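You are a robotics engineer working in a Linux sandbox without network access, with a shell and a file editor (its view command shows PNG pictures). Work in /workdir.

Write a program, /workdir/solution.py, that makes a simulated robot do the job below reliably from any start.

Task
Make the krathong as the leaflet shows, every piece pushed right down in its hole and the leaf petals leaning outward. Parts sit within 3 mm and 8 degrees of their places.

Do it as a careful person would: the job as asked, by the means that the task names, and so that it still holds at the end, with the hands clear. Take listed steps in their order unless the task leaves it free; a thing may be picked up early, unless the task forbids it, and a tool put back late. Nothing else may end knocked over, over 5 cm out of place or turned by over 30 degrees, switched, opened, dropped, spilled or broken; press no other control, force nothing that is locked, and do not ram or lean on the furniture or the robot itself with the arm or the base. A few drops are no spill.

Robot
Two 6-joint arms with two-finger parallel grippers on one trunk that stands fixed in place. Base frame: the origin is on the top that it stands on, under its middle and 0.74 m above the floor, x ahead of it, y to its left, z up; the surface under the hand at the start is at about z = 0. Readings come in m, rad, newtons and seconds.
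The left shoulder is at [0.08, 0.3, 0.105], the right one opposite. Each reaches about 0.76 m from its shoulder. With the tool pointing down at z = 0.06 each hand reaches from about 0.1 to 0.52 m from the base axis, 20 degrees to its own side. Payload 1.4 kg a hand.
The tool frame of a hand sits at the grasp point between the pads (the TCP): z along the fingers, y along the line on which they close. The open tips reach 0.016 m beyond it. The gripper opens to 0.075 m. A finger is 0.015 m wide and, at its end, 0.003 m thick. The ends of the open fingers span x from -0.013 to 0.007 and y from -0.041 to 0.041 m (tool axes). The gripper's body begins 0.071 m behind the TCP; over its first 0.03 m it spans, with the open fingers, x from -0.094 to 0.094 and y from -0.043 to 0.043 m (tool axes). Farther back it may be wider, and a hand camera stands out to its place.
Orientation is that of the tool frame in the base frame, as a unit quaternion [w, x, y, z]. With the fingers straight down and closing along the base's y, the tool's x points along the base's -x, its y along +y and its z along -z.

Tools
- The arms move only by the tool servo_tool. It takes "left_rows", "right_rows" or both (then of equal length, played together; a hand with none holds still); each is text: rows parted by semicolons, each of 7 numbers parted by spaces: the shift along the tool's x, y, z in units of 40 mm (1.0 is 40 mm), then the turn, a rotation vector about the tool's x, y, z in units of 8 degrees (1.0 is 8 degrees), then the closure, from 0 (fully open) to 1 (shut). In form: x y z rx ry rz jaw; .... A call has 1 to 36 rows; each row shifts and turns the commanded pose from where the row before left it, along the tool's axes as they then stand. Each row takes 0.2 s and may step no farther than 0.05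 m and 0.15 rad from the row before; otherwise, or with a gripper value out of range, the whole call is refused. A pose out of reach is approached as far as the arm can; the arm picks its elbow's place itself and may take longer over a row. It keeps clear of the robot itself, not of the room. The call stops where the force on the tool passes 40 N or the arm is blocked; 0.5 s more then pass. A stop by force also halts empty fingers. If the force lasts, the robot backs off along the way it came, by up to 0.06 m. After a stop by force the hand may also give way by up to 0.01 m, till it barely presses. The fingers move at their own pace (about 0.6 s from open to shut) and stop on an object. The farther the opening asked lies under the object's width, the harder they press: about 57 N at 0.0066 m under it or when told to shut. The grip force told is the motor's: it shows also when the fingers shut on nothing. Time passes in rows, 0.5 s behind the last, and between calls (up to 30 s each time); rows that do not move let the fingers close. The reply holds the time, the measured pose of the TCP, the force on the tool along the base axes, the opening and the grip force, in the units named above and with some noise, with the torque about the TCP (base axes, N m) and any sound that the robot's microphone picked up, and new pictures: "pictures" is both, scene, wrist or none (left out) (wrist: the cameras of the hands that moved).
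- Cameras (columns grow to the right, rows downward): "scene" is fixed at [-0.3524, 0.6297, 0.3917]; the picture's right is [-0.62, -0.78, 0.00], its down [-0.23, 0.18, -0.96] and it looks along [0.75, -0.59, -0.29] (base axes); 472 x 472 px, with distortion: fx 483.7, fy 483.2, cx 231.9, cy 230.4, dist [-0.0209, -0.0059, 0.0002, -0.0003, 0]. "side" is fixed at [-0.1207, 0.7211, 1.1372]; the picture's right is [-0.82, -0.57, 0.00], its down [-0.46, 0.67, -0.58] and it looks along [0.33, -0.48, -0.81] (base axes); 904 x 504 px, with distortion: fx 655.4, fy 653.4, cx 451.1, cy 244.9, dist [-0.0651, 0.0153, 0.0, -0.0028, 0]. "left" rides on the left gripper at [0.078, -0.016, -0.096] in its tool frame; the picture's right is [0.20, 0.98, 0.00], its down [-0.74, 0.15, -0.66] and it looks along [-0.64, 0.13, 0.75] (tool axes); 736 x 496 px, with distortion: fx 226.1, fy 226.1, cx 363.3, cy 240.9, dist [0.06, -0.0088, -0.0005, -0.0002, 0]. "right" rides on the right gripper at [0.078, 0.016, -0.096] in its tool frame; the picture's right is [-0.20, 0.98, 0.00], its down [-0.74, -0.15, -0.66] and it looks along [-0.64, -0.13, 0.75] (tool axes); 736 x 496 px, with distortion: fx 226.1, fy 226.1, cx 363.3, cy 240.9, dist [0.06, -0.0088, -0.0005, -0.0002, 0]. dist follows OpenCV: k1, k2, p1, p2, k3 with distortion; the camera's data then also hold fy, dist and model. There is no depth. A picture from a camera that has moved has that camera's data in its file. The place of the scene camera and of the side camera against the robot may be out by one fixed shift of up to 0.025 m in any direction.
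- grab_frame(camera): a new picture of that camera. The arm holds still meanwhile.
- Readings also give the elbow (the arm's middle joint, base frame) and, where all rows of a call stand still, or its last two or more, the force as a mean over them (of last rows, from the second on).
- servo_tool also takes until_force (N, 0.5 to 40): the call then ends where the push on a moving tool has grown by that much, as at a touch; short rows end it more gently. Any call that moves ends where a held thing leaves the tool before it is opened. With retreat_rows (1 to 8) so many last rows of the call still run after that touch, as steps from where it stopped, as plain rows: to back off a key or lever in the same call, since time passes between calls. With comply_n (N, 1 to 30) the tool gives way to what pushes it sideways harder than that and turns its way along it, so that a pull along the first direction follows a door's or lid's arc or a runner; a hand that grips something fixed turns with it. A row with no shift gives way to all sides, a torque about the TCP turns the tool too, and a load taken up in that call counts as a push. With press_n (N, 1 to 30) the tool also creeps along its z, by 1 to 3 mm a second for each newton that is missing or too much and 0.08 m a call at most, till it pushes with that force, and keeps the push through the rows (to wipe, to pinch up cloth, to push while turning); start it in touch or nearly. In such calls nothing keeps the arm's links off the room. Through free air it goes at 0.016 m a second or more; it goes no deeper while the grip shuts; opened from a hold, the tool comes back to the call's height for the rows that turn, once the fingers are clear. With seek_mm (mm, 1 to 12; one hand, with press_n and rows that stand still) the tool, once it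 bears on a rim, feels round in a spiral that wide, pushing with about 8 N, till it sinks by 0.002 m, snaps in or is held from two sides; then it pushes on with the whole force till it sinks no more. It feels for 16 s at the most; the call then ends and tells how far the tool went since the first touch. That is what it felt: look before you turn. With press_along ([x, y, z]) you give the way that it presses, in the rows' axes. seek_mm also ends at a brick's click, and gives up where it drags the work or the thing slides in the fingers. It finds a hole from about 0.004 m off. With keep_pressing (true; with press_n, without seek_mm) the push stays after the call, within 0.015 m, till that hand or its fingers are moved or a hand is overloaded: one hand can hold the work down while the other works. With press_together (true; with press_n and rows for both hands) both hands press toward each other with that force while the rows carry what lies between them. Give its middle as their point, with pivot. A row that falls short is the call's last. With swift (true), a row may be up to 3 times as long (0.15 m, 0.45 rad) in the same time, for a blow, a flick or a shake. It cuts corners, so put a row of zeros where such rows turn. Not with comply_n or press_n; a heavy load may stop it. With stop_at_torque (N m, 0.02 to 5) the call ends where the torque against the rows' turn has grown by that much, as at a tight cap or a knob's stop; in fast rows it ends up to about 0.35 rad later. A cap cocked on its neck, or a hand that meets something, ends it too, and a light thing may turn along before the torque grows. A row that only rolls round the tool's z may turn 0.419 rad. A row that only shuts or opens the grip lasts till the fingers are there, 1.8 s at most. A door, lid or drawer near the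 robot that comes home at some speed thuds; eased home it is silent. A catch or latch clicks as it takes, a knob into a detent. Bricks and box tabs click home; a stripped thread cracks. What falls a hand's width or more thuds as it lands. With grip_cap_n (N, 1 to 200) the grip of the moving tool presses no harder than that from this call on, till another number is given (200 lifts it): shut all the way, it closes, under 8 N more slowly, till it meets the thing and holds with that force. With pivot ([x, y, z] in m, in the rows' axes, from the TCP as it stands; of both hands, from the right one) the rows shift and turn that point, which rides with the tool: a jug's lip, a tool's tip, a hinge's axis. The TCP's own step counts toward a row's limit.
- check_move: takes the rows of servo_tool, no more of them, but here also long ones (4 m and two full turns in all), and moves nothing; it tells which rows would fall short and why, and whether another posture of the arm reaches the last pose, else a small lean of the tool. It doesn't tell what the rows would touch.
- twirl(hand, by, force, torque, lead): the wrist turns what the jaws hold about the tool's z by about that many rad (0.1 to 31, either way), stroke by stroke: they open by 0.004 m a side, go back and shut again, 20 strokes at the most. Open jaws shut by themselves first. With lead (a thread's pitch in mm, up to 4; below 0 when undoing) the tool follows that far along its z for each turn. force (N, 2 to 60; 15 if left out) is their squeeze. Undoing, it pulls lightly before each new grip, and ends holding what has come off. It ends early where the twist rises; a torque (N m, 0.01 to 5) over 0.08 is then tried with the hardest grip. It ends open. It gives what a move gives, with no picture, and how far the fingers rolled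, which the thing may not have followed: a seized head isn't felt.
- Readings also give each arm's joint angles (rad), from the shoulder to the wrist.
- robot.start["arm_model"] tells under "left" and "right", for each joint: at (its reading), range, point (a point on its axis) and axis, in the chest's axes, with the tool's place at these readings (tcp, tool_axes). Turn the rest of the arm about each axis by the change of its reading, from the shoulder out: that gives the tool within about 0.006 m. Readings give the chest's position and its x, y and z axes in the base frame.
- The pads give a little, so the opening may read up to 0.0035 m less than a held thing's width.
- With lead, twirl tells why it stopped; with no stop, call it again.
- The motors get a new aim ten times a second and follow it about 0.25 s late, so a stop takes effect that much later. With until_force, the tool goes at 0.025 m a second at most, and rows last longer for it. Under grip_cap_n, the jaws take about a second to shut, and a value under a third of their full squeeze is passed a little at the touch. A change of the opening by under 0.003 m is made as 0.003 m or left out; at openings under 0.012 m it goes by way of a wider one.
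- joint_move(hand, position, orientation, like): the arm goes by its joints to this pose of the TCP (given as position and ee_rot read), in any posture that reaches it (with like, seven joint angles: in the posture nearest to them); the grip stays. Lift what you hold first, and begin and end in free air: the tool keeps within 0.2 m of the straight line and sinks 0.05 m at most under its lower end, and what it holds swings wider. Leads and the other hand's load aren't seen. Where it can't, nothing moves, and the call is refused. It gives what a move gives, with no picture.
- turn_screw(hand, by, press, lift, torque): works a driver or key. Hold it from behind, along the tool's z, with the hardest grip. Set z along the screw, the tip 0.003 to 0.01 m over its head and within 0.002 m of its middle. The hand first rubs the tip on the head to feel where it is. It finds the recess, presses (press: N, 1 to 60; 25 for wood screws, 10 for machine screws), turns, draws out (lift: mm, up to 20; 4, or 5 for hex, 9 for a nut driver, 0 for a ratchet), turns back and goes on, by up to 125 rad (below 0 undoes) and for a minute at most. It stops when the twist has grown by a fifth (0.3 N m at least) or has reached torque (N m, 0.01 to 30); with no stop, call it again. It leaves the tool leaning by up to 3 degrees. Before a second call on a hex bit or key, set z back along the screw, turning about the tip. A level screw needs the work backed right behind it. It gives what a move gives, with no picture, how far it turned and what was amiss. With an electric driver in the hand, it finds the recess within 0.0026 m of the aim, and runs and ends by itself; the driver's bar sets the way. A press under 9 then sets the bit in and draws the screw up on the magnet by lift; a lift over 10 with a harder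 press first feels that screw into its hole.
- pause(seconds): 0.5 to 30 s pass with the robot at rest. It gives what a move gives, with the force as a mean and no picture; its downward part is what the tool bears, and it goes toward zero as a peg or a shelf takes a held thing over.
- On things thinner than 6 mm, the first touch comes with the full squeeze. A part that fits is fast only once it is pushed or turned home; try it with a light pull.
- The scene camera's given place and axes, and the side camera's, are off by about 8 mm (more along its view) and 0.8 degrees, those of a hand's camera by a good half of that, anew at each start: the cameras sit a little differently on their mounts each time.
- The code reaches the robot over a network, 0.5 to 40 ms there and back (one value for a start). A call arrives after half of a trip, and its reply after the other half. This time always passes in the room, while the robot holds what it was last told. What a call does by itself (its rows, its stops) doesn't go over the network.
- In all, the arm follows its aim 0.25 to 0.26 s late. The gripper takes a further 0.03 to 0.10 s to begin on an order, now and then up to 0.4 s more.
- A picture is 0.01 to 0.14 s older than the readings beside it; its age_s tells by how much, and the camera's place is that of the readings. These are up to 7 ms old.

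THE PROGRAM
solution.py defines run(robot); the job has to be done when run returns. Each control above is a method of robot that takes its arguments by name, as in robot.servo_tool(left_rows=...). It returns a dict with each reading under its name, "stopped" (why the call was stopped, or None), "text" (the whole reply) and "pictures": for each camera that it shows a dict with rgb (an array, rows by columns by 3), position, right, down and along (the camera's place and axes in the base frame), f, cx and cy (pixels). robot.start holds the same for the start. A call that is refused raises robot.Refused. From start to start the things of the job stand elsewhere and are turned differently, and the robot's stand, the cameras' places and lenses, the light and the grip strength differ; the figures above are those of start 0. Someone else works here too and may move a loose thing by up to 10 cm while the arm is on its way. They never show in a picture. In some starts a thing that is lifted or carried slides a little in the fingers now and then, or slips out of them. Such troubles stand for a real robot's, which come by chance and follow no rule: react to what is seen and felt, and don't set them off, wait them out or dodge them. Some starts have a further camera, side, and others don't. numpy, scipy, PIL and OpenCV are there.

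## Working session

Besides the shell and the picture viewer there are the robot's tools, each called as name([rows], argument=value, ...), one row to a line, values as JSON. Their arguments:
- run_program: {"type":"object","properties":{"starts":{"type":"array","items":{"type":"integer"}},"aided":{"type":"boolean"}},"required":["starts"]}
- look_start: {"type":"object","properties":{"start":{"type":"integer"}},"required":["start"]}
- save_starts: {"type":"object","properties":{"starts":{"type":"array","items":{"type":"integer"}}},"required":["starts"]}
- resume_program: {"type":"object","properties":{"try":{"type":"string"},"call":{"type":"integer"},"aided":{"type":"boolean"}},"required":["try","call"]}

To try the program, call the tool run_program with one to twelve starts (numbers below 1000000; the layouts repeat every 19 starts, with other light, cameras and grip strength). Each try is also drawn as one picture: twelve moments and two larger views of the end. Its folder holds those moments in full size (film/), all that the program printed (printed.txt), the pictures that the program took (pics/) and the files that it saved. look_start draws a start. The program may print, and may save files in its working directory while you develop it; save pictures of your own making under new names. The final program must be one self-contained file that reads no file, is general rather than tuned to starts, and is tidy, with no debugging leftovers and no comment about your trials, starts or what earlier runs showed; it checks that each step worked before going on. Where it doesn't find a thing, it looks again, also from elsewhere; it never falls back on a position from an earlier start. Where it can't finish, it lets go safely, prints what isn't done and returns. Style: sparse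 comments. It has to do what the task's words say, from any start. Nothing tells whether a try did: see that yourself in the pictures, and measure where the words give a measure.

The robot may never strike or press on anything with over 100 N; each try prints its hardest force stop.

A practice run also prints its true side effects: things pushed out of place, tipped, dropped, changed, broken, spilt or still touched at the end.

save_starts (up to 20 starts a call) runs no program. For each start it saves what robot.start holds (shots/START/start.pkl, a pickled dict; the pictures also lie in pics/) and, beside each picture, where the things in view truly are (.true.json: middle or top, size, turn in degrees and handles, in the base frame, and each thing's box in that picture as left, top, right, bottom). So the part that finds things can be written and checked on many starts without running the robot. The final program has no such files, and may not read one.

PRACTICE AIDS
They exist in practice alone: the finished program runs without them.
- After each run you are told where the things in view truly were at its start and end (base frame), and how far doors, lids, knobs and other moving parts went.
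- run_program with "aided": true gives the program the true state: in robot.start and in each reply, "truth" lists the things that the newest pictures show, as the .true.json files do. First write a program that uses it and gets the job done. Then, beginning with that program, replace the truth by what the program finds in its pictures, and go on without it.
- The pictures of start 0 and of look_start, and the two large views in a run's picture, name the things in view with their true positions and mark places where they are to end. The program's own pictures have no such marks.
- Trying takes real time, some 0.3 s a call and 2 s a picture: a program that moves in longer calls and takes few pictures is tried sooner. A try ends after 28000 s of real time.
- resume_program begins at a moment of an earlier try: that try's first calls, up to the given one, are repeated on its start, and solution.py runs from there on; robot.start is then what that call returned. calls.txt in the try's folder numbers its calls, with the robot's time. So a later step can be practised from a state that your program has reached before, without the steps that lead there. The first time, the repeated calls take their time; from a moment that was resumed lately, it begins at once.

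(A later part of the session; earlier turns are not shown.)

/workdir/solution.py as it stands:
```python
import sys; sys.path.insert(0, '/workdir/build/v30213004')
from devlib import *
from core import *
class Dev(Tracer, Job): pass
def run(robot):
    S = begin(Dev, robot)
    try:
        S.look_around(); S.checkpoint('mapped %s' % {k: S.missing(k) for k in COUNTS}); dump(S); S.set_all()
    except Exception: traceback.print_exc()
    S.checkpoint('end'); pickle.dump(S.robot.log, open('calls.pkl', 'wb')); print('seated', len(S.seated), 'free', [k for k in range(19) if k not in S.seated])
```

```bash
cd /workdir; wc -l prog/*.py dev/*.py; cat mk.sh
```

```text
   175 prog/a_kin.py
   348 prog/b_fit.py
   136 prog/c_model.py
   320 prog/d_rig.py
   172 prog/e_see.py
   221 prog/f_find.py
   201 prog/g_scout.py
   341 prog/h_plan.py
   297 prog/i_work.py
    88 prog/j_job.py
    23 dev/bar.py
   161 dev/devlib.py
    16 dev/fine.py
     9 dev/full.py
    31 dev/grips.py
    16 dev/guard.py
     9 dev/survey.py
     9 dev/work.py
  2573 total
#!/bin/bash
# mk.sh [dev-file]: builds build/core.py; with a dev file, solution.py becomes that file (imports a frozen copy of core)
cd /workdir; cat prog/[a-z]_*.py > build/core.py
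if [ -n "$1" ]; then v=$(date +%d%H%M%S); mkdir -p build/v$v; cp build/core.py dev/devlib.py build/v$v/
 { echo "import sys; sys.path.insert(0, '/workdir/build/v$v')"; cat "$1"; } > solution.py; echo v$v; fi
```

```bash
cd /workdir; cat prog/a_kin.py prog/c_model.py
```

```text
"""Makes the krathong: finds the pieces with the hand cameras and sets them into the base in the leaflet's order."""
import contextlib
import functools
import itertools
import time
from collections import Counter
from types import SimpleNamespace

import cv2
import numpy as np
from scipy import ndimage, optimize
from scipy.spatial import ConvexHull, cKDTree
from scipy.spatial.distance import cdist
from scipy.spatial.transform import Rotation

MM = 0.001
DEG = np.pi / 180
EX, EY, EZ = np.eye(3)
SIDE = {'left': 1.0, 'right': -1.0}
RNG = np.random.default_rng(0)


class Setback(Exception):
    """A step did not work; the job looks again and goes on."""


# ---------------------------------------------------------------- poses, one or many at a time

def norm(v):
    return np.linalg.norm(v, axis=-1)


def unit(v):
    v = np.asarray(v, float)
    return v / (norm(v)[..., None] + 1e-12)


def rot(v):
    v = np.asarray(v, float)
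    if v.ndim == 1:
        return cv2.Rodrigues(v)[0]
    return Rotation.from_rotvec(v.reshape(-1, 3)).as_matrix().reshape(v.shape + (3,))


def turn(axis, angle):
    return rot(np.asarray(angle)[..., None] * axis)


def rotvec(R):
    return Rotation.from_matrix(R[..., :3, :3].reshape(-1, 3, 3)).as_rotvec().reshape(R.shape[:-2] + (3,))


def pose(R=np.eye(3), p=(0, 0, 0)):
    T = np.zeros(np.broadcast_shapes(np.shape(R)[:-2], np.shape(p)[:-1]) + (4, 4))
    T[..., :3, :3], T[..., :3, 3], T[..., 3, 3] = R, p, 1
    return T


def inv(T):
    R = T[..., :3, :3].swapaxes(-1, -2)
    return pose(R, -(R @ T[..., :3, 3:])[..., 0])


def apply(T, P):
    shift = T[..., None, :3, 3] if np.ndim(P) > 1 else T[..., :3, 3]
    return np.asarray(P) @ T[..., :3, :3].swapaxes(-1, -2) + shift


def twist(x):
    return pose(rot(x[..., 3:6]), x[..., :3])


def untwist(T):
    return np.concatenate([T[..., :3, 3], rotvec(T)], -1)


def shifted(T, d):
    return pose(T[..., :3, :3], T[..., :3, 3] + d)


def backed(T, d):
    return shifted(T, -d * T[..., :3, 2])


def frame(z, x):
    z = unit(z)
    x = unit(x - z * (x * z).sum(-1, keepdims=True))
    return np.stack(np.broadcast_arrays(x, np.cross(z, x), z), -1)


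def polar(a, elevation=0.0):
    a, elevation = np.broadcast_arrays(a, elevation)
    return np.stack([np.cos(a) * np.cos(elevation), np.sin(a) * np.cos(elevation), np.sin(elevation)], -1)


def wrap(a, period=2 * np.pi):
    return (a + period / 2) % period - period / 2


def heading(v):
    return np.arctan2(v[..., 1], v[..., 0])


def gap(A, B):
    return norm(A[..., :3, 3] - B[..., :3, 3]), norm(rotvec(inv(A) @ B))


def straight(A, B, step):
    """Poses along the line from A, which is left out, to B."""
    far, wide = gap(A, B)
    n = max(1, int(np.ceil(max(far, 0.15 * wide) / step)))
    return A @ twist(np.arange(1, n + 1)[:, None] / n * untwist(inv(A) @ B))


def along(a, b, step):
    n = max(1, int(round(norm(b - a) / step)))
    return a + (b - a) * ((np.arange(n) + 0.5) / n)[:, None]


# ---------------------------------------------------------------- kinematics

Q_LOW = np.array([-2.583, -1.535, 0.45, -1.535, 0.235, -2.059])
Q_HIGH = np.array([3.019, 2.059, 3.054, 1.535, 2.906, 2.059])
UPPER, FORE, FORE_UP, WRIST, HAND, CRANK = 0.264, 0.245, 0.06, 0.074, 0.1664, 0.044
SHOULDER_R, SHOULDER_Z = 0.02, 0.105
TOOL_AT_REST = np.array([[0, 0, 1.0], [0, 1, 0], [-1, 0, 0]])


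def foot(hand):
    return np.array([0.06, 0.3 * SIDE[hand], 0.0])


def chain(hand, q):
    """The tool's pose, and the places of shoulder, elbow, the forearm's two ends and the wrist."""
    s = SIDE[hand]
    R1 = turn(EZ, -s * q[..., 0])
    R3 = R1 @ turn(EY, q[..., 1] + q[..., 2] - np.pi / 2)
    R4 = R3 @ turn(EY, q[..., 3])
    R6 = R4 @ turn(EZ, s * (q[..., 4] - np.pi / 2)) @ turn(EX, -s * q[..., 5])
    shoulder = foot(hand) + R1 @ [SHOULDER_R, 0, SHOULDER_Z]
    elbow = shoulder + R1 @ turn(EY, q[..., 1]) @ [0, 0, UPPER]
    end = elbow + R3 @ [FORE, 0, FORE_UP]
    wrist = end + R4 @ [WRIST, 0, 0]
    tool = pose(R6 @ TOOL_AT_REST, wrist + R6 @ [HAND, 0, -CRANK])
    return tool, np.stack([shoulder, elbow, elbow + R3 @ [FORE_UP, 0, FORE_UP], end, wrist], -2)


def fk(hand, q):
    return chain(hand, q)[0]


def ik(hand, T):
    """Joint angles for tool poses; NaN where they are out of reach."""
    s = SIDE[hand]
    x, z = T[..., :3, 0], T[..., :3, 2]
    w = T[..., :3, 3] - CRANK * x - HAND * z - foot(hand)
    az = heading(w)
    c, n = np.cos(az), np.sin(az)
    pitch = np.arctan2(-z[..., 2], z[..., 0] * c + z[..., 1] * n)
    yaw = np.arcsin(np.clip(z[..., 1] * c - z[..., 0] * n, -1, 1))
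    r = norm(w[..., :2]) - SHOULDER_R - WRIST * np.cos(pitch)
    h = w[..., 2] - SHOULDER_Z + WRIST * np.sin(pitch)
    fore, d = np.hypot(FORE, FORE_UP), np.hypot(r, h)
    with np.errstate(invalid='ignore'):
        q2 = np.arctan2(r, h) - np.arccos((UPPER ** 2 + d ** 2 - fore ** 2) / (2 * UPPER * d))
        q3 = np.arccos((d ** 2 - UPPER ** 2 - fore ** 2) / (2 * UPPER * fore)) + np.arctan2(FORE_UP, FORE)
    up = polar(az, np.pi / 2 - pitch)
    q6 = -s * np.arctan2((x * np.cross(up, z)).sum(-1), -(x * up).sum(-1))
    return np.stack([-s * az, q2, q3, wrap(pitch - (q2 + q3 - np.pi / 2)), np.pi / 2 + s * yaw, q6], -1)


def slack(q):
    """How far the nearest joint is from its limit."""
    return np.nan_to_num(np.minimum(q - Q_LOW, Q_HIGH - q), nan=-1.0).min(-1)


# ---------------------------------------------------------------- the gripper and the things of the job

# Cuts through a finger: z, x of its back, and y of its inner and outer face beyond half the opening.
FINGER = MM * np.array([[16, -4, 0, 3], [13, -8, 0, 3.5], [1, -17, 0.5, 5.5], [-8, -24, 1, 7.5], [-20, -33, 1.6, 11],
                        [-38, -53, 2.6, 17], [-54, -82, 3.5, 24], [-61, -94, 4, 24], [-70, -94, 4, 24]])
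FINGER_FRONT = 6.5 * MM


@functools.lru_cache(None)
def gripper_at(half):
    solids = [Solid(box((-0.094, -0.045, -0.085), (0.005, 0.045, -0.07)))]
    for s in (-1, 1):
        for cuts in (FINGER[:4], FINGER[3:6], FINGER[5:]):
            solids.append(Solid([[x, s * (half + y), z] for z, back, *faces in cuts
                                 for x in (back, FINGER_FRONT) for y in faces]))
    return Shape(solids)


def gripper(width):
    return gripper_at(round(width / 2, 4))


def finger_balls():
    balls, z = [], FINGER[0, 0] - 1.6 * MM
    while z > FINGER[-1, 0]:
        back, inner, outer = (np.interp(-z, -FINGER[:, 0], FINGER[:, k]) for k in (1, 2, 3))
        r = (outer - inner) / 2
        xs = np.linspace(back + r, FINGER_FRONT - r, int((FINGER_FRONT - back - 2 * r) / (1.5 * r + MM)) + 2)
        balls += [[x, inner + r, z, r + 0.05 * max(0, 5 * MM - z)] for x in xs]
        z -= 1.4 * r + 0.7 * MM
    return np.array(balls)


FINGER_BALLS = finger_balls()
BODY_BALLS = MM * np.array([[x, y, -79, 13] for x in range(-86, 0, 16) for y in range(-36, 37, 18)]
                           + [[-44, 0, z, 35] for z in range(-112, -180, -22)]
                           + [[x, -x / 5, -118, 10] for x in range(-5, 70, 12)] + [[88, -18, -110, 24]])


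def hand_balls(hand, width, load=None):
    """Balls that fill a hand and its load, for one opening or many."""
    fixed = np.vstack([BODY_BALLS * [1, SIDE[hand], 1, 1]] + ([] if load is None else [load]))
    finger = FINGER_BALLS + np.multiply.outer(width, [[0, 0.5, 0, 0]])
    return np.concatenate([finger, finger * [1, -1, 1, 1], np.broadcast_to(fixed, np.shape(width) + fixed.shape)], -2)


BASE_TOP, BASE_RADIUS, BASE_COLOUR = 40 * MM, 92 * MM, (150, 148, 112)


def circle_of(kind, radius, count, start=0.0):
    angles = start + 2 * np.pi * np.arange(count) / count
    return [(kind, pose(turn(EZ, a - np.pi / 2), radius * polar(a))) for a in angles]


# A hole's frame lies in the base's top, with its y pointing outward.
HOLES = (circle_of('marigold', 49 * MM, 3, np.pi / 3) + circle_of('amaranth', 54 * MM, 3)
         + circle_of('petal', 81 * MM, 9) + circle_of('candle', 0, 1) + circle_of('incense', 27 * MM, 3))
MOUTHS = {'marigold': ring(3.5 * MM, n=10), 'amaranth': ring(2.85 * MM, n=8), 'candle': ring(6.25 * MM),
          'incense': ring(2.15 * MM, n=8),
          'petal': MM * np.array([[10.25, -2.35, 0], [10.25, 2.35, 0], [-10.25, 2.35, 0], [-10.25, -2.35, 0]])}


@functools.lru_cache(None)
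def base_shape(filled=()):
    marks = [(apply(T, MOUTHS[kind]), EZ, 'dark') for k, (kind, T) in enumerate(HOLES) if k not in filled]
    return Shape([Solid(lathe([(BASE_RADIUS, -BASE_TOP), (BASE_RADIUS, 0)], 36))], marks)


def mirrored(half):
    half = np.array(half, float)
    return np.vstack([half, half[::-1] * [-1, 1, 1]])


# A piece's frame is that of its hole when it is right down. Parts are given in mm.
PETAL_LAYERS = [[(17, 3.4, 0.7), (16.9, 5, 12.3), (1.3, 15.8, 49.3)], [(9.5, 4.6, 0.8), (9.3, 6.6, 12.5), (0.5, 12.2, 30.3)],
                [(17.5, -3.7, 0.5), (16.5, 0.5, 25.4)], [(9.9, -4.7, 0.7), (8.8, -2, 17.3)]]
PARTS = {
    'petal': [('green', box((-10, -1.5, -16.4), (10, 1.5, 1))),
              ('green', mirrored([(23.2, -2.3, 0), (23.2, 2.3, 0), (23.4, 1, 27.5), (23.4, 4.9, 27.5),
                                  (2.3, 16.1, 64.2), (2.3, 18.3, 64.2)])),
              ('white', lathe([(2, -3.2), (3.6, -0.7), (2.9, 1.6), (0.4, 4.1)], 8) + [0, 19.1, 67.4])],
    'marigold': [('green', lathe([(3.1, -16), (3.1, 2)], 10)), ('green', lathe([(5.2, 0.3), (7.8, 5)], 10)),
                 ('orange', lathe([(7, 5), (16.6, 9.5), (18.8, 14.2), (17, 21.5), (9.8, 26.8), (3, 28.7)], 14))],
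    'amaranth': [('green', lathe([(2.55, -16.2), (2.55, 2)], 10)), ('green', lathe([(2.55, -1.5), (6.2, 3.6)], 10)),
                 ('purple', lathe([(5.3, 2.3), (12.2, 9.1), (13.1, 13.6), (10.9, 20.3), (6.2, 25.8)], 12))],
    'candle': [('yellow', lathe([(6.4, -17), (6.4, 72.4)], 14)), ('white', lathe([(1, 72.4), (1, 81)], 6))],
    'incense': [('red', lathe([(1.9, -17), (1.9, 7.7)], 8)), ('tan', lathe([(1.8, 7.7), (1.8, 105.4)], 8))]}


@functools.lru_cache(None)
def piece_shape(kind, squash=1.0):
    """A piece, narrowed along its x as in a grip."""
    scale, marks = MM * np.array([squash, 1, 1]), []
    for k, layer in enumerate(PETAL_LAYERS if kind == 'petal' else ()):
        corners = mirrored(layer)[::-1 if k < 2 else 1] * scale
        marks.append((corners, unit(np.cross(corners, np.roll(corners, -1, 0)).sum(0)), 'light'))
    return Shape([Solid(points * scale, colour) for colour, points in PARTS[kind]], marks)


BOARD, RACK_TOP = MM * np.array([137, 150, 8.5]), 28.5 * MM
# A rack's bars: place, length, the kind of each hole, and the holes' spacing.
RACKS = {'left': [(x * MM, 250 * MM, ['petal'] * 3, 85 * MM) for x in (-85, 0, 85)],
         'right': [(-85 * MM, 230 * MM, ['marigold'] * 3, 80 * MM), (0, 230 * MM, ['amaranth'] * 3, 80 * MM),
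                   (85 * MM, 250 * MM, ['incense'] * 3 + ['candle'], 60 * MM)]}


def rack_holes(side):
    return [(kind, pose(turn(EZ, -np.pi / 2), (x, (k - (len(kinds) - 1) / 2) * spacing, RACK_TOP)))
            for x, _, kinds, spacing in RACKS[side] for k, kind in enumerate(kinds)]


@functools.lru_cache(None)
def rack_shape(side):
    tops = [np.array([[1, 1, 0], [-1, 1, 0], [-1, -1, 0], [1, -1, 0]]) * [13 * MM, length / 2, 0] + [x, 0, RACK_TOP]
            for x, length, _, _ in RACKS[side]]
    solids = [Solid(box(-BOARD * [1, 1, 0], BOARD), 'pale')] + [Solid(np.vstack([top, top * [1, 1, 0]])) for top in tops]
    marks = [(top, EZ, 'light') for top in tops] + [(apply(T, MOUTHS[kind]), EZ, 'dark') for kind, T in rack_holes(side)]
    return Shape(solids, marks, 7 * MM)


class Holder(Thing):
    """The base or a rack."""

    def __init__(self, shape, holes, T, spread=None):
        super().__init__(shape, T, spread)
        self.holes = holes


def block(low, high, T=np.eye(4)):
    return Thing(Shape([Solid(box(low, high))]), T)


# The trunk's pole and foot, and the plates under the arms.
STAND = [Thing(Shape([Solid(lathe([(r, 0), (r, top)], 8) - 0.03 * EX)])) for r, top in ((0.025, 1), (0.055, 0.07))]
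STAND += [block((0.025, y - 0.1, -0.01), (0.095, y + 0.1, 0.004)) for y in (-0.3, 0.3)]
```

```bash
cd /workdir; cat prog/d_rig.py
```

```text
# ---------------------------------------------------------------- the arms

OPEN = 75 * MM
ROOM, FAR = 10 * MM, 35 * MM
PARK, ALOFT = np.array([[0, -0.35, 1.6, 1.3, 1.57, 0], [0, -0.25, 0.9, 1.3, 1.57, 0]])
# How far the hand may go for a turn of each joint.
LEVERS = np.array([0.45, 0.45, 0.35, 0.25, 0.2, 0.12])
SHAKE = 0.012 * np.array([1, 1, -1.4, 0.8, -1, 1])
# What the readings may be out by: joint zeros, the foot's pose, the camera's pose on the hand, and sag.
ERROR_SPREAD = np.r_[DEG * np.array([1, 1, 1, 4, 4, 2]), [12 * MM] * 3, [DEG] * 3, [6 * MM] * 3, [0.5 * DEG] * 3,
                     [0.3 * DEG] * 4]


class Arm:
    def __init__(self, hand, start):
        self.hand, self.error, self.held = hand, np.zeros(len(ERROR_SPREAD)), None
        self.gains = np.ones(3, np.float32)
        # Near its present posture: how a picture has corrected the pose, and how far the aim must lead the tool.
        self.drift, self.lead = np.eye(4), np.zeros(3)
        self.read(start)
        self.aim, self.asked = self.q, OPEN
        picture = start['pictures'][hand]
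        self.lens = Lens(picture)
        self.given_mount = inv(fk(hand, self.q)) @ camera_pose(picture)

    def read(self, reply):
        angles = np.delete(reply[self.hand + '_joint angles'], 2)
        finer = ik(self.hand, pose(fk(self.hand, angles)[:3, :3], reply[self.hand + '_position']))
        self.q = finer if np.abs(finer - angles).max() < 0.01 else angles
        self.width, self.squeeze = reply[self.hand + '_grip_width'], reply[self.hand + '_gripper_force']

    def offsets(self, q, error):
        fore = q[..., 1] + q[..., 2] - np.pi / 2
        sag = np.zeros(np.shape(q))
        sag[..., 1] = error[18] * np.sin(q[..., 1]) + error[19] * np.cos(fore)
        sag[..., 2] = error[20] * np.cos(fore)
        sag[..., 3] = error[21] * np.cos(fore + q[..., 3])
        return error[:6] + sag

    def stand(self, error):
        return self.drift @ pose(p=foot(self.hand)) @ twist(error[6:12]) @ pose(p=-foot(self.hand))

    def mount(self, error=None):
        return self.given_mount @ twist((self.error if error is None else error)[12:18])

    def tool(self, q=None, error=None):
        """Where the tool truly is at these readings."""
        q, error = self.q if q is None else q, self.error if error is None else error
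        return self.stand(error) @ fk(self.hand, q + self.offsets(q, error))

    def joints(self, T):
        """The readings at which the tool truly is at these poses."""
        q = ik(self.hand, inv(self.stand(self.error)) @ T)
        return q - self.offsets(q - self.error[:6], self.error)

    def balls(self, q, width, load=None):
        """Centres and radii of balls that fill the arm: the links first, then the hand and its load."""
        stand, local = self.stand(self.error), hand_balls(self.hand, width, load)
        tool, points = chain(self.hand, q + self.offsets(q, self.error))
        up = np.cross(points[:, 4] - points[:, 3], np.cross(EZ, points[:, 0] - foot(self.hand)))
        corner = points[:, 1] + 0.035 * unit(points[:, 2] - points[:, 1] + 0.2 * (points[:, 1] - points[:, 0]))
        links = np.concatenate([LINK_BLEND @ points, np.stack([corner, points[:, 4] + 0.055 * unit(up)], 1)], 1)
        centres = np.concatenate([links, apply(tool, local[..., :3])], 1)
        return apply(stand, centres), np.r_[LINK_RADII, hand_balls(self.hand, 0, load)[:, 3]]

    def blockers(self, joints=5):
        """The arm as it hides things from a camera, up to a joint or whole."""
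        points = np.vstack([foot(self.hand), chain(self.hand, self.q + self.offsets(self.q, self.error))[1][:joints]])
        links = [Solid(np.vstack([a + 0.04 * BEVELS, b + 0.04 * BEVELS])) for a, b in zip(points, points[1:])]
        motor = Shape([Solid(lathe([(0.033, -0.08), (0.033, -0.2)], 8) - CRANK * EX),
                       Solid(box((0, -0.034, -0.122), (0.104, 0.01, -0.09)) * [1, SIDE[self.hand], 1])])
        hand = [Thing(motor, self.tool()), Thing(gripper(self.width), self.tool())]
        return [Thing(Shape(links), self.stand(self.error))] + hand * (joints == 5)


def link_balls():
    ends = np.eye(5)
    blend = [(1 - s) * ends[a] + s * ends[a + 1] for a, count in enumerate((6, 2, 5, 2)) for s in np.arange(count) / count]
    return np.array(blend + [ends[4]]), MM * np.array([60] + [48] * 5 + [55] * 2 + [45] * 5 + [52] * 3 + [55, 48])


LINK_BLEND, LINK_RADII = link_balls()
LINKS = len(LINK_RADII)


class Balls:
    """An arm as an obstacle."""

    def __init__(self, centres, radii):
        self.centres, self.radii = centres, radii
        self.points = np.vstack([centres - radii[:, None], centres + radii[:, None]])

    def distance(self, P):
        return (cdist(P, self.centres) - self.radii).min(1)


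def gaps(centres, radii, things):
    """The gap between each ball and the nearest thing or the table, up to FAR."""
    flat, r = centres.reshape(-1, 3), np.broadcast_to(radii, centres.shape[:-1]).ravel()
    out = np.minimum(flat[:, 2] - r, FAR)
    low = np.flatnonzero(flat[:, 2] - r < 0.15 + FAR)
    for thing in things:
        T = thing.T
        corners = apply(T, thing.shape.points)
        a, b = corners.min(0), corners.max(0)
        near = low if b[2] < 0.15 else np.arange(len(flat))
        for k in (1, 0, 2):
            near = near[np.abs(flat[near, k] - (a[k] + b[k]) / 2) - r[near] < (b[k] - a[k]) / 2 + FAR]
        if len(near):
            out[near] = np.minimum(out[near], thing.shape.distance(apply(inv(T), flat[near])) - r[near])
    return out.reshape(centres.shape[:-1])


def rod_distance(P, a, b):
    t = (((P - a) * (b - a)).sum(-1) / ((b - a) ** 2).sum(-1)).clip(0, 1)
    return norm(P - a - t[..., None] * (b - a))


class Rig:
    """Moves the arms round what is known to be on the table."""

    def __init__(self, robot):
        self.robot = robot
        self.left, self.right = Arm('left', robot.start), Arm('right', robot.start)
        self.arms = (self.left, self.right)

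    def other(self, arm):
        return self.right if arm is self.left else self.left

    def obstacles(self):
        raise NotImplementedError

    def load(self, arm):
        return None

    def as_obstacle(self, arm, q=None, width=None):
        centres, radii = arm.balls((arm.q if q is None else q)[None], arm.width if width is None else width,
                                   self.load(arm))
        return Thing(Balls(centres[0], radii + 14 * MM))

    def room(self, arm, q, width, things, load=None, each=False):
        """The least gap between the arm, in each of these postures, and the things or the robot itself."""
        centres, radii = arm.balls(q, width, load)
        out = gaps(centres[:, 2:], radii[2:], things)
        hand, wrist = centres[:, LINKS:], centres[:, LINKS - 3] - foot(arm.hand)
        own = [rod_distance(hand, foot(side), foot(side) + [0.01, 0, SHOULDER_Z]) - 0.05 for side in SIDE]
        own = np.min(own + [rod_distance(hand, centres[:, :1], centres[:, 6:7]) - 0.045], 0) - radii[LINKS:]
        # With its wrist over its foot, an arm can't follow the rows.
        ahead = (wrist * polar(-SIDE[arm.hand] * q[:, 0])).sum(1) - 0.05
        out = np.minimum(np.minimum(out[:, LINKS - 2:], own), np.minimum(out[:, :LINKS - 2].min(1), ahead)[:, None])
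        return out if each else out.min(1)

    def rows(self, arm, path, width):
        T = fk(arm.hand, np.vstack([arm.aim, path]))
        steps = untwist(inv(T[:-1]) @ T[1:]) / np.repeat([40 * MM, 8 * DEG], 3)
        return ';'.join(' '.join('%.6f' % v for v in [*step, 1 - width / OPEN]) for step in steps)

    def play(self, arm, path, **options):
        for k in range(0, len(path), 36):
            part = np.array(path[k:k + 36])
            reply = self.robot.servo_tool(**{arm.hand + '_rows': self.rows(arm, part, arm.asked)}, **options)
            for each in self.arms:
                each.read(reply)
            trouble = reply['stopped'] or next((v for key, v in reply.items() if 'out of reach' in key), None)
            arm.aim = arm.q if trouble else part[-1]
            if trouble:
                raise Setback(trouble)

    def grip(self, arm, width, **options):
        arm.asked = width
        with contextlib.suppress(Setback):
            self.play(arm, [arm.aim], **options)

    def slide(self, arm, stops, step=8 * MM, shake=0.0, **options):
        """Goes along straight lines, bent only where a joint would pass its limit. Shaking undoes the joints' friction."""
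        stops = [arm.tool(arm.aim), *shifted(np.reshape(stops, (-1, 4, 4)), arm.lead)]
        path = arm.joints(np.vstack([straight(A, B, step) for A, B in zip(stops, stops[1:])]))
        if slack(path).min() < -0.15:
            raise Setback('out of reach')
        if shake:
            path = np.vstack([path] + [path[-1]] * 8)
            k = np.arange(len(path))[::-1, None]
            path = path + shake * SHAKE * (-1) ** k * np.minimum(k / 8, 1) * ((k <= 8) | (step < MM))
        self.play(arm, path.clip(Q_LOW, Q_HIGH), **options)

    def settle(self, arm, T, within=0.7 * MM, point=np.zeros(3), shake=0.8):
        """Corrects the aim till the readings put this point of the tool in its place."""
        for gain in (0.7, 0.5, 0.4, 0.3):
            self.slide(arm, T, shake=shake)
            miss = apply(T, point) - apply(arm.tool(), point)
            if norm(miss * [1, 1, 0.5]) < within:
                return
            arm.lead = (arm.lead + gain * miss).clip(-8 * MM, 8 * MM)
        if norm(miss * [1, 1, 0.5]) > 6 * MM:
            raise Setback('something is in the way of the %s hand' % arm.hand)

    def raised(self, arm, q, rise):
        """A posture with the tool higher by so much, leaning outward as far as it has to."""
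        T = arm.tool(q)
        axis = unit(np.cross(T[:3, 3] - foot(arm.hand), EZ))
        options = arm.joints(pose(turn(axis, DEG * np.arange(0, 60, 2)) @ T[:3, :3], T[:3, 3] + rise * EZ))
        fine = slack(options) > 0.02
        return options[np.argmax(fine)] if fine.any() else q

    def trace(self, arm, stops, things):
        """Postures at short steps through the stops, and the room at each."""
        path = [stops[0][None]]
        for a, b in zip(stops, stops[1:]):
            n = int(np.abs(b - a) @ LEVERS / (9 * MM)) + 1
            path.append(a + (b - a) * np.arange(1, n + 1)[:, None] / n)
        path = np.vstack(path)
        return path, self.room(arm, path, max(arm.asked, arm.width), things, self.load(arm))

    def stops(self, arm, ends, things, patience):
        """Postures between which the arm keeps clear: over the top if that does, else by trees grown from both ends."""
        least = np.minimum(self.room(arm, ends, max(arm.asked, arm.width), things, self.load(arm)), ROOM) - 1.5 * MM

        def reach(*stops):
            path, room = self.trace(arm, stops, things)
            tight = room < (least + 0.05 * np.abs(path[:, None] - ends) @ LEVERS).min(1).clip(None, ROOM)
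            return not tight.any(), path[max(np.argmax(np.r_[tight, True]) - 1, 0)]

        def nearest(tree, q):
            return min(tree, key=lambda branch: np.abs(branch[-1] - q) @ LEVERS)

        for attempt in range(14):
            rises = RNG.uniform(0.01, 0.07 if attempt < 7 else 0.2, 2)
            stops = [ends[0], *[self.raised(arm, q, rise) for q, rise in zip(ends, rises) if attempt], ends[1]]
            if reach(*stops)[0]:
                return stops
        trees = [[[end]] for end in ends]
        for attempt in range(patience):
            own, far = trees[attempt % 2], trees[1 - attempt % 2]
            aim = own[RNG.integers(len(own))][-1]
            aim = self.raised(arm, aim, RNG.uniform(0, 0.1)) + RNG.normal(0, 0.3 * RNG.random() ** 2, 6) / LEVERS * 0.6
            branch = nearest(own, aim)
            tip = reach(branch[-1], aim.clip(Q_LOW + 0.03, Q_HIGH - 0.03))[1]
            if np.abs(tip - branch[-1]).max() > 0.02:
                own.append(branch + [tip])
                other = nearest(far, tip)
                if reach(tip, other[-1])[0]:
                    found = (own[-1] + other[::-1])[::-1 if attempt % 2 else 1]
                    stops, k = found[:1], 0
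                    while k < len(found) - 1:
                        k = next(n for n in range(len(found) - 1, k, -1) if n == k + 1 or reach(found[k], found[n])[0])
                        stops.append(found[k])
                    return stops
        return None

    def route(self, arm, goal, things, patience=500):
        """Rows to the goal that keep clear of the things and the other arm; short ones where it is tight."""
        things = things + [self.as_obstacle(self.other(arm))]
        stops = self.stops(arm, np.array([arm.aim, goal]), things, patience)
        if stops is None:
            return None
        path, room = self.trace(arm, stops, things)
        T = fk(arm.hand, path)
        far, wide = gap(T[:-1], T[1:])
        way = np.r_[0, np.cumsum(np.maximum(far, 0.3 * wide))]
        pace = np.minimum(1.1 * ndimage.minimum_filter1d(room, 5), 12 * MM + 0.6 * (way[-1] - way)).clip(8 * MM, 38 * MM)
        ticks = np.r_[0, np.cumsum(np.diff(way) / pace[1:])]
        at = np.linspace(0, ticks[-1], int(ticks[-1]) + 2)[1:]
        return np.stack([np.interp(at, ticks, angles) for angles in path.T], -1)

    def travel(self, arm, goal, make_way=False, patience=500):
        """Goes to a posture; the other arm makes way if it may and has to."""
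        if np.isnan(goal).any():
            raise Setback('out of reach')
        other, goal, path = self.other(arm), goal.clip(Q_LOW + 0.01, Q_HIGH - 0.01), None
        arm.drift, arm.lead = np.eye(4), np.zeros(3)
        for aside in [other.q, PARK, ALOFT][:3 if make_way else 1]:
            last = aside is ALOFT or not make_way
            if path is None and (last or self.apart(arm, goal, other, aside) > 6 * ROOM):
                if aside is not other.q:
                    with contextlib.suppress(Setback):
                        self.travel(other, aside)
                path = self.route(arm, goal, self.obstacles(), patience if last else 80)
        if path is None:
            raise Setback('no clear way for the %s arm' % arm.hand)
        self.play(arm, [*path, goal, goal])

    def apart(self, arm, q, other, other_q):
        (a, ra), (b, rb) = arm.balls(q[None], OPEN), other.balls(other_q[None], OPEN)
        return (cdist(a[0], b[0]) - ra[:, None] - rb).min()

    def look(self, arm):
        other = self.other(arm)
        for _ in range(3):
            picture = self.robot.grab_frame(camera=arm.hand)['pictures'][arm.hand]
            if gap(camera_pose(picture), fk(arm.hand, arm.q) @ arm.given_mount)[1] < 0.22 * DEG:
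                break
            self.play(arm, [arm.aim])
        return View(arm, picture['rgb'], arm.blockers(3) + other.blockers())

    def viewpoints(self, arm, targets, distance, elevation, most=250, also=()):
        """Clear postures from which the hand's camera has one of the targets in its picture."""
        count, targets = 30000, np.atleast_2d(targets)
        targets = targets[RNG.integers(len(targets), size=count)]
        pitch, yaw, roll = RNG.uniform([0.2, -1, -2], [2.1, 1, 2], (count, 3)).T
        R = (turn(EZ, heading(targets - foot(arm.hand)) + RNG.normal(0, 0.3, count)) @ turn(EY, pitch)
             @ turn(EZ, yaw) @ turn(EX, roll) @ TOOL_AT_REST @ arm.mount()[:3, :3])
        spot = np.c_[RNG.uniform([-0.9, -0.8], [0.9, 0.1], (count, 2)), np.ones(count)]
        ray = (R @ unit(spot)[..., None])[..., 0]
        k = np.abs(np.arcsin(-ray[:, 2]) / DEG - np.mean(elevation)) < np.ptp(elevation) / 2
        q = arm.joints(pose(R, targets - RNG.uniform(*distance, (count, 1)) * ray)[k] @ inv(arm.mount()))
        q = q[slack(q) > 0.04][:most]
        if not len(q):
            return q
        things = [*self.obstacles(), self.as_obstacle(self.other(arm)), *also]
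        return q[self.room(arm, q, arm.asked, things, self.load(arm)) > ROOM + 2 * MM]

    def in_sight(self, arm, q, points, margin=15):
        """Which points the camera has in its picture, past its own fingers, in each posture."""
        local = apply(inv(arm.tool(q)), points)
        mount = arm.mount()
        seen = arm.lens.covers(apply(inv(mount), local), margin)
        seen[seen] = ~gripper(arm.asked).crossed(mount[:3, 3], local[seen], 3 * MM)
        return seen
```

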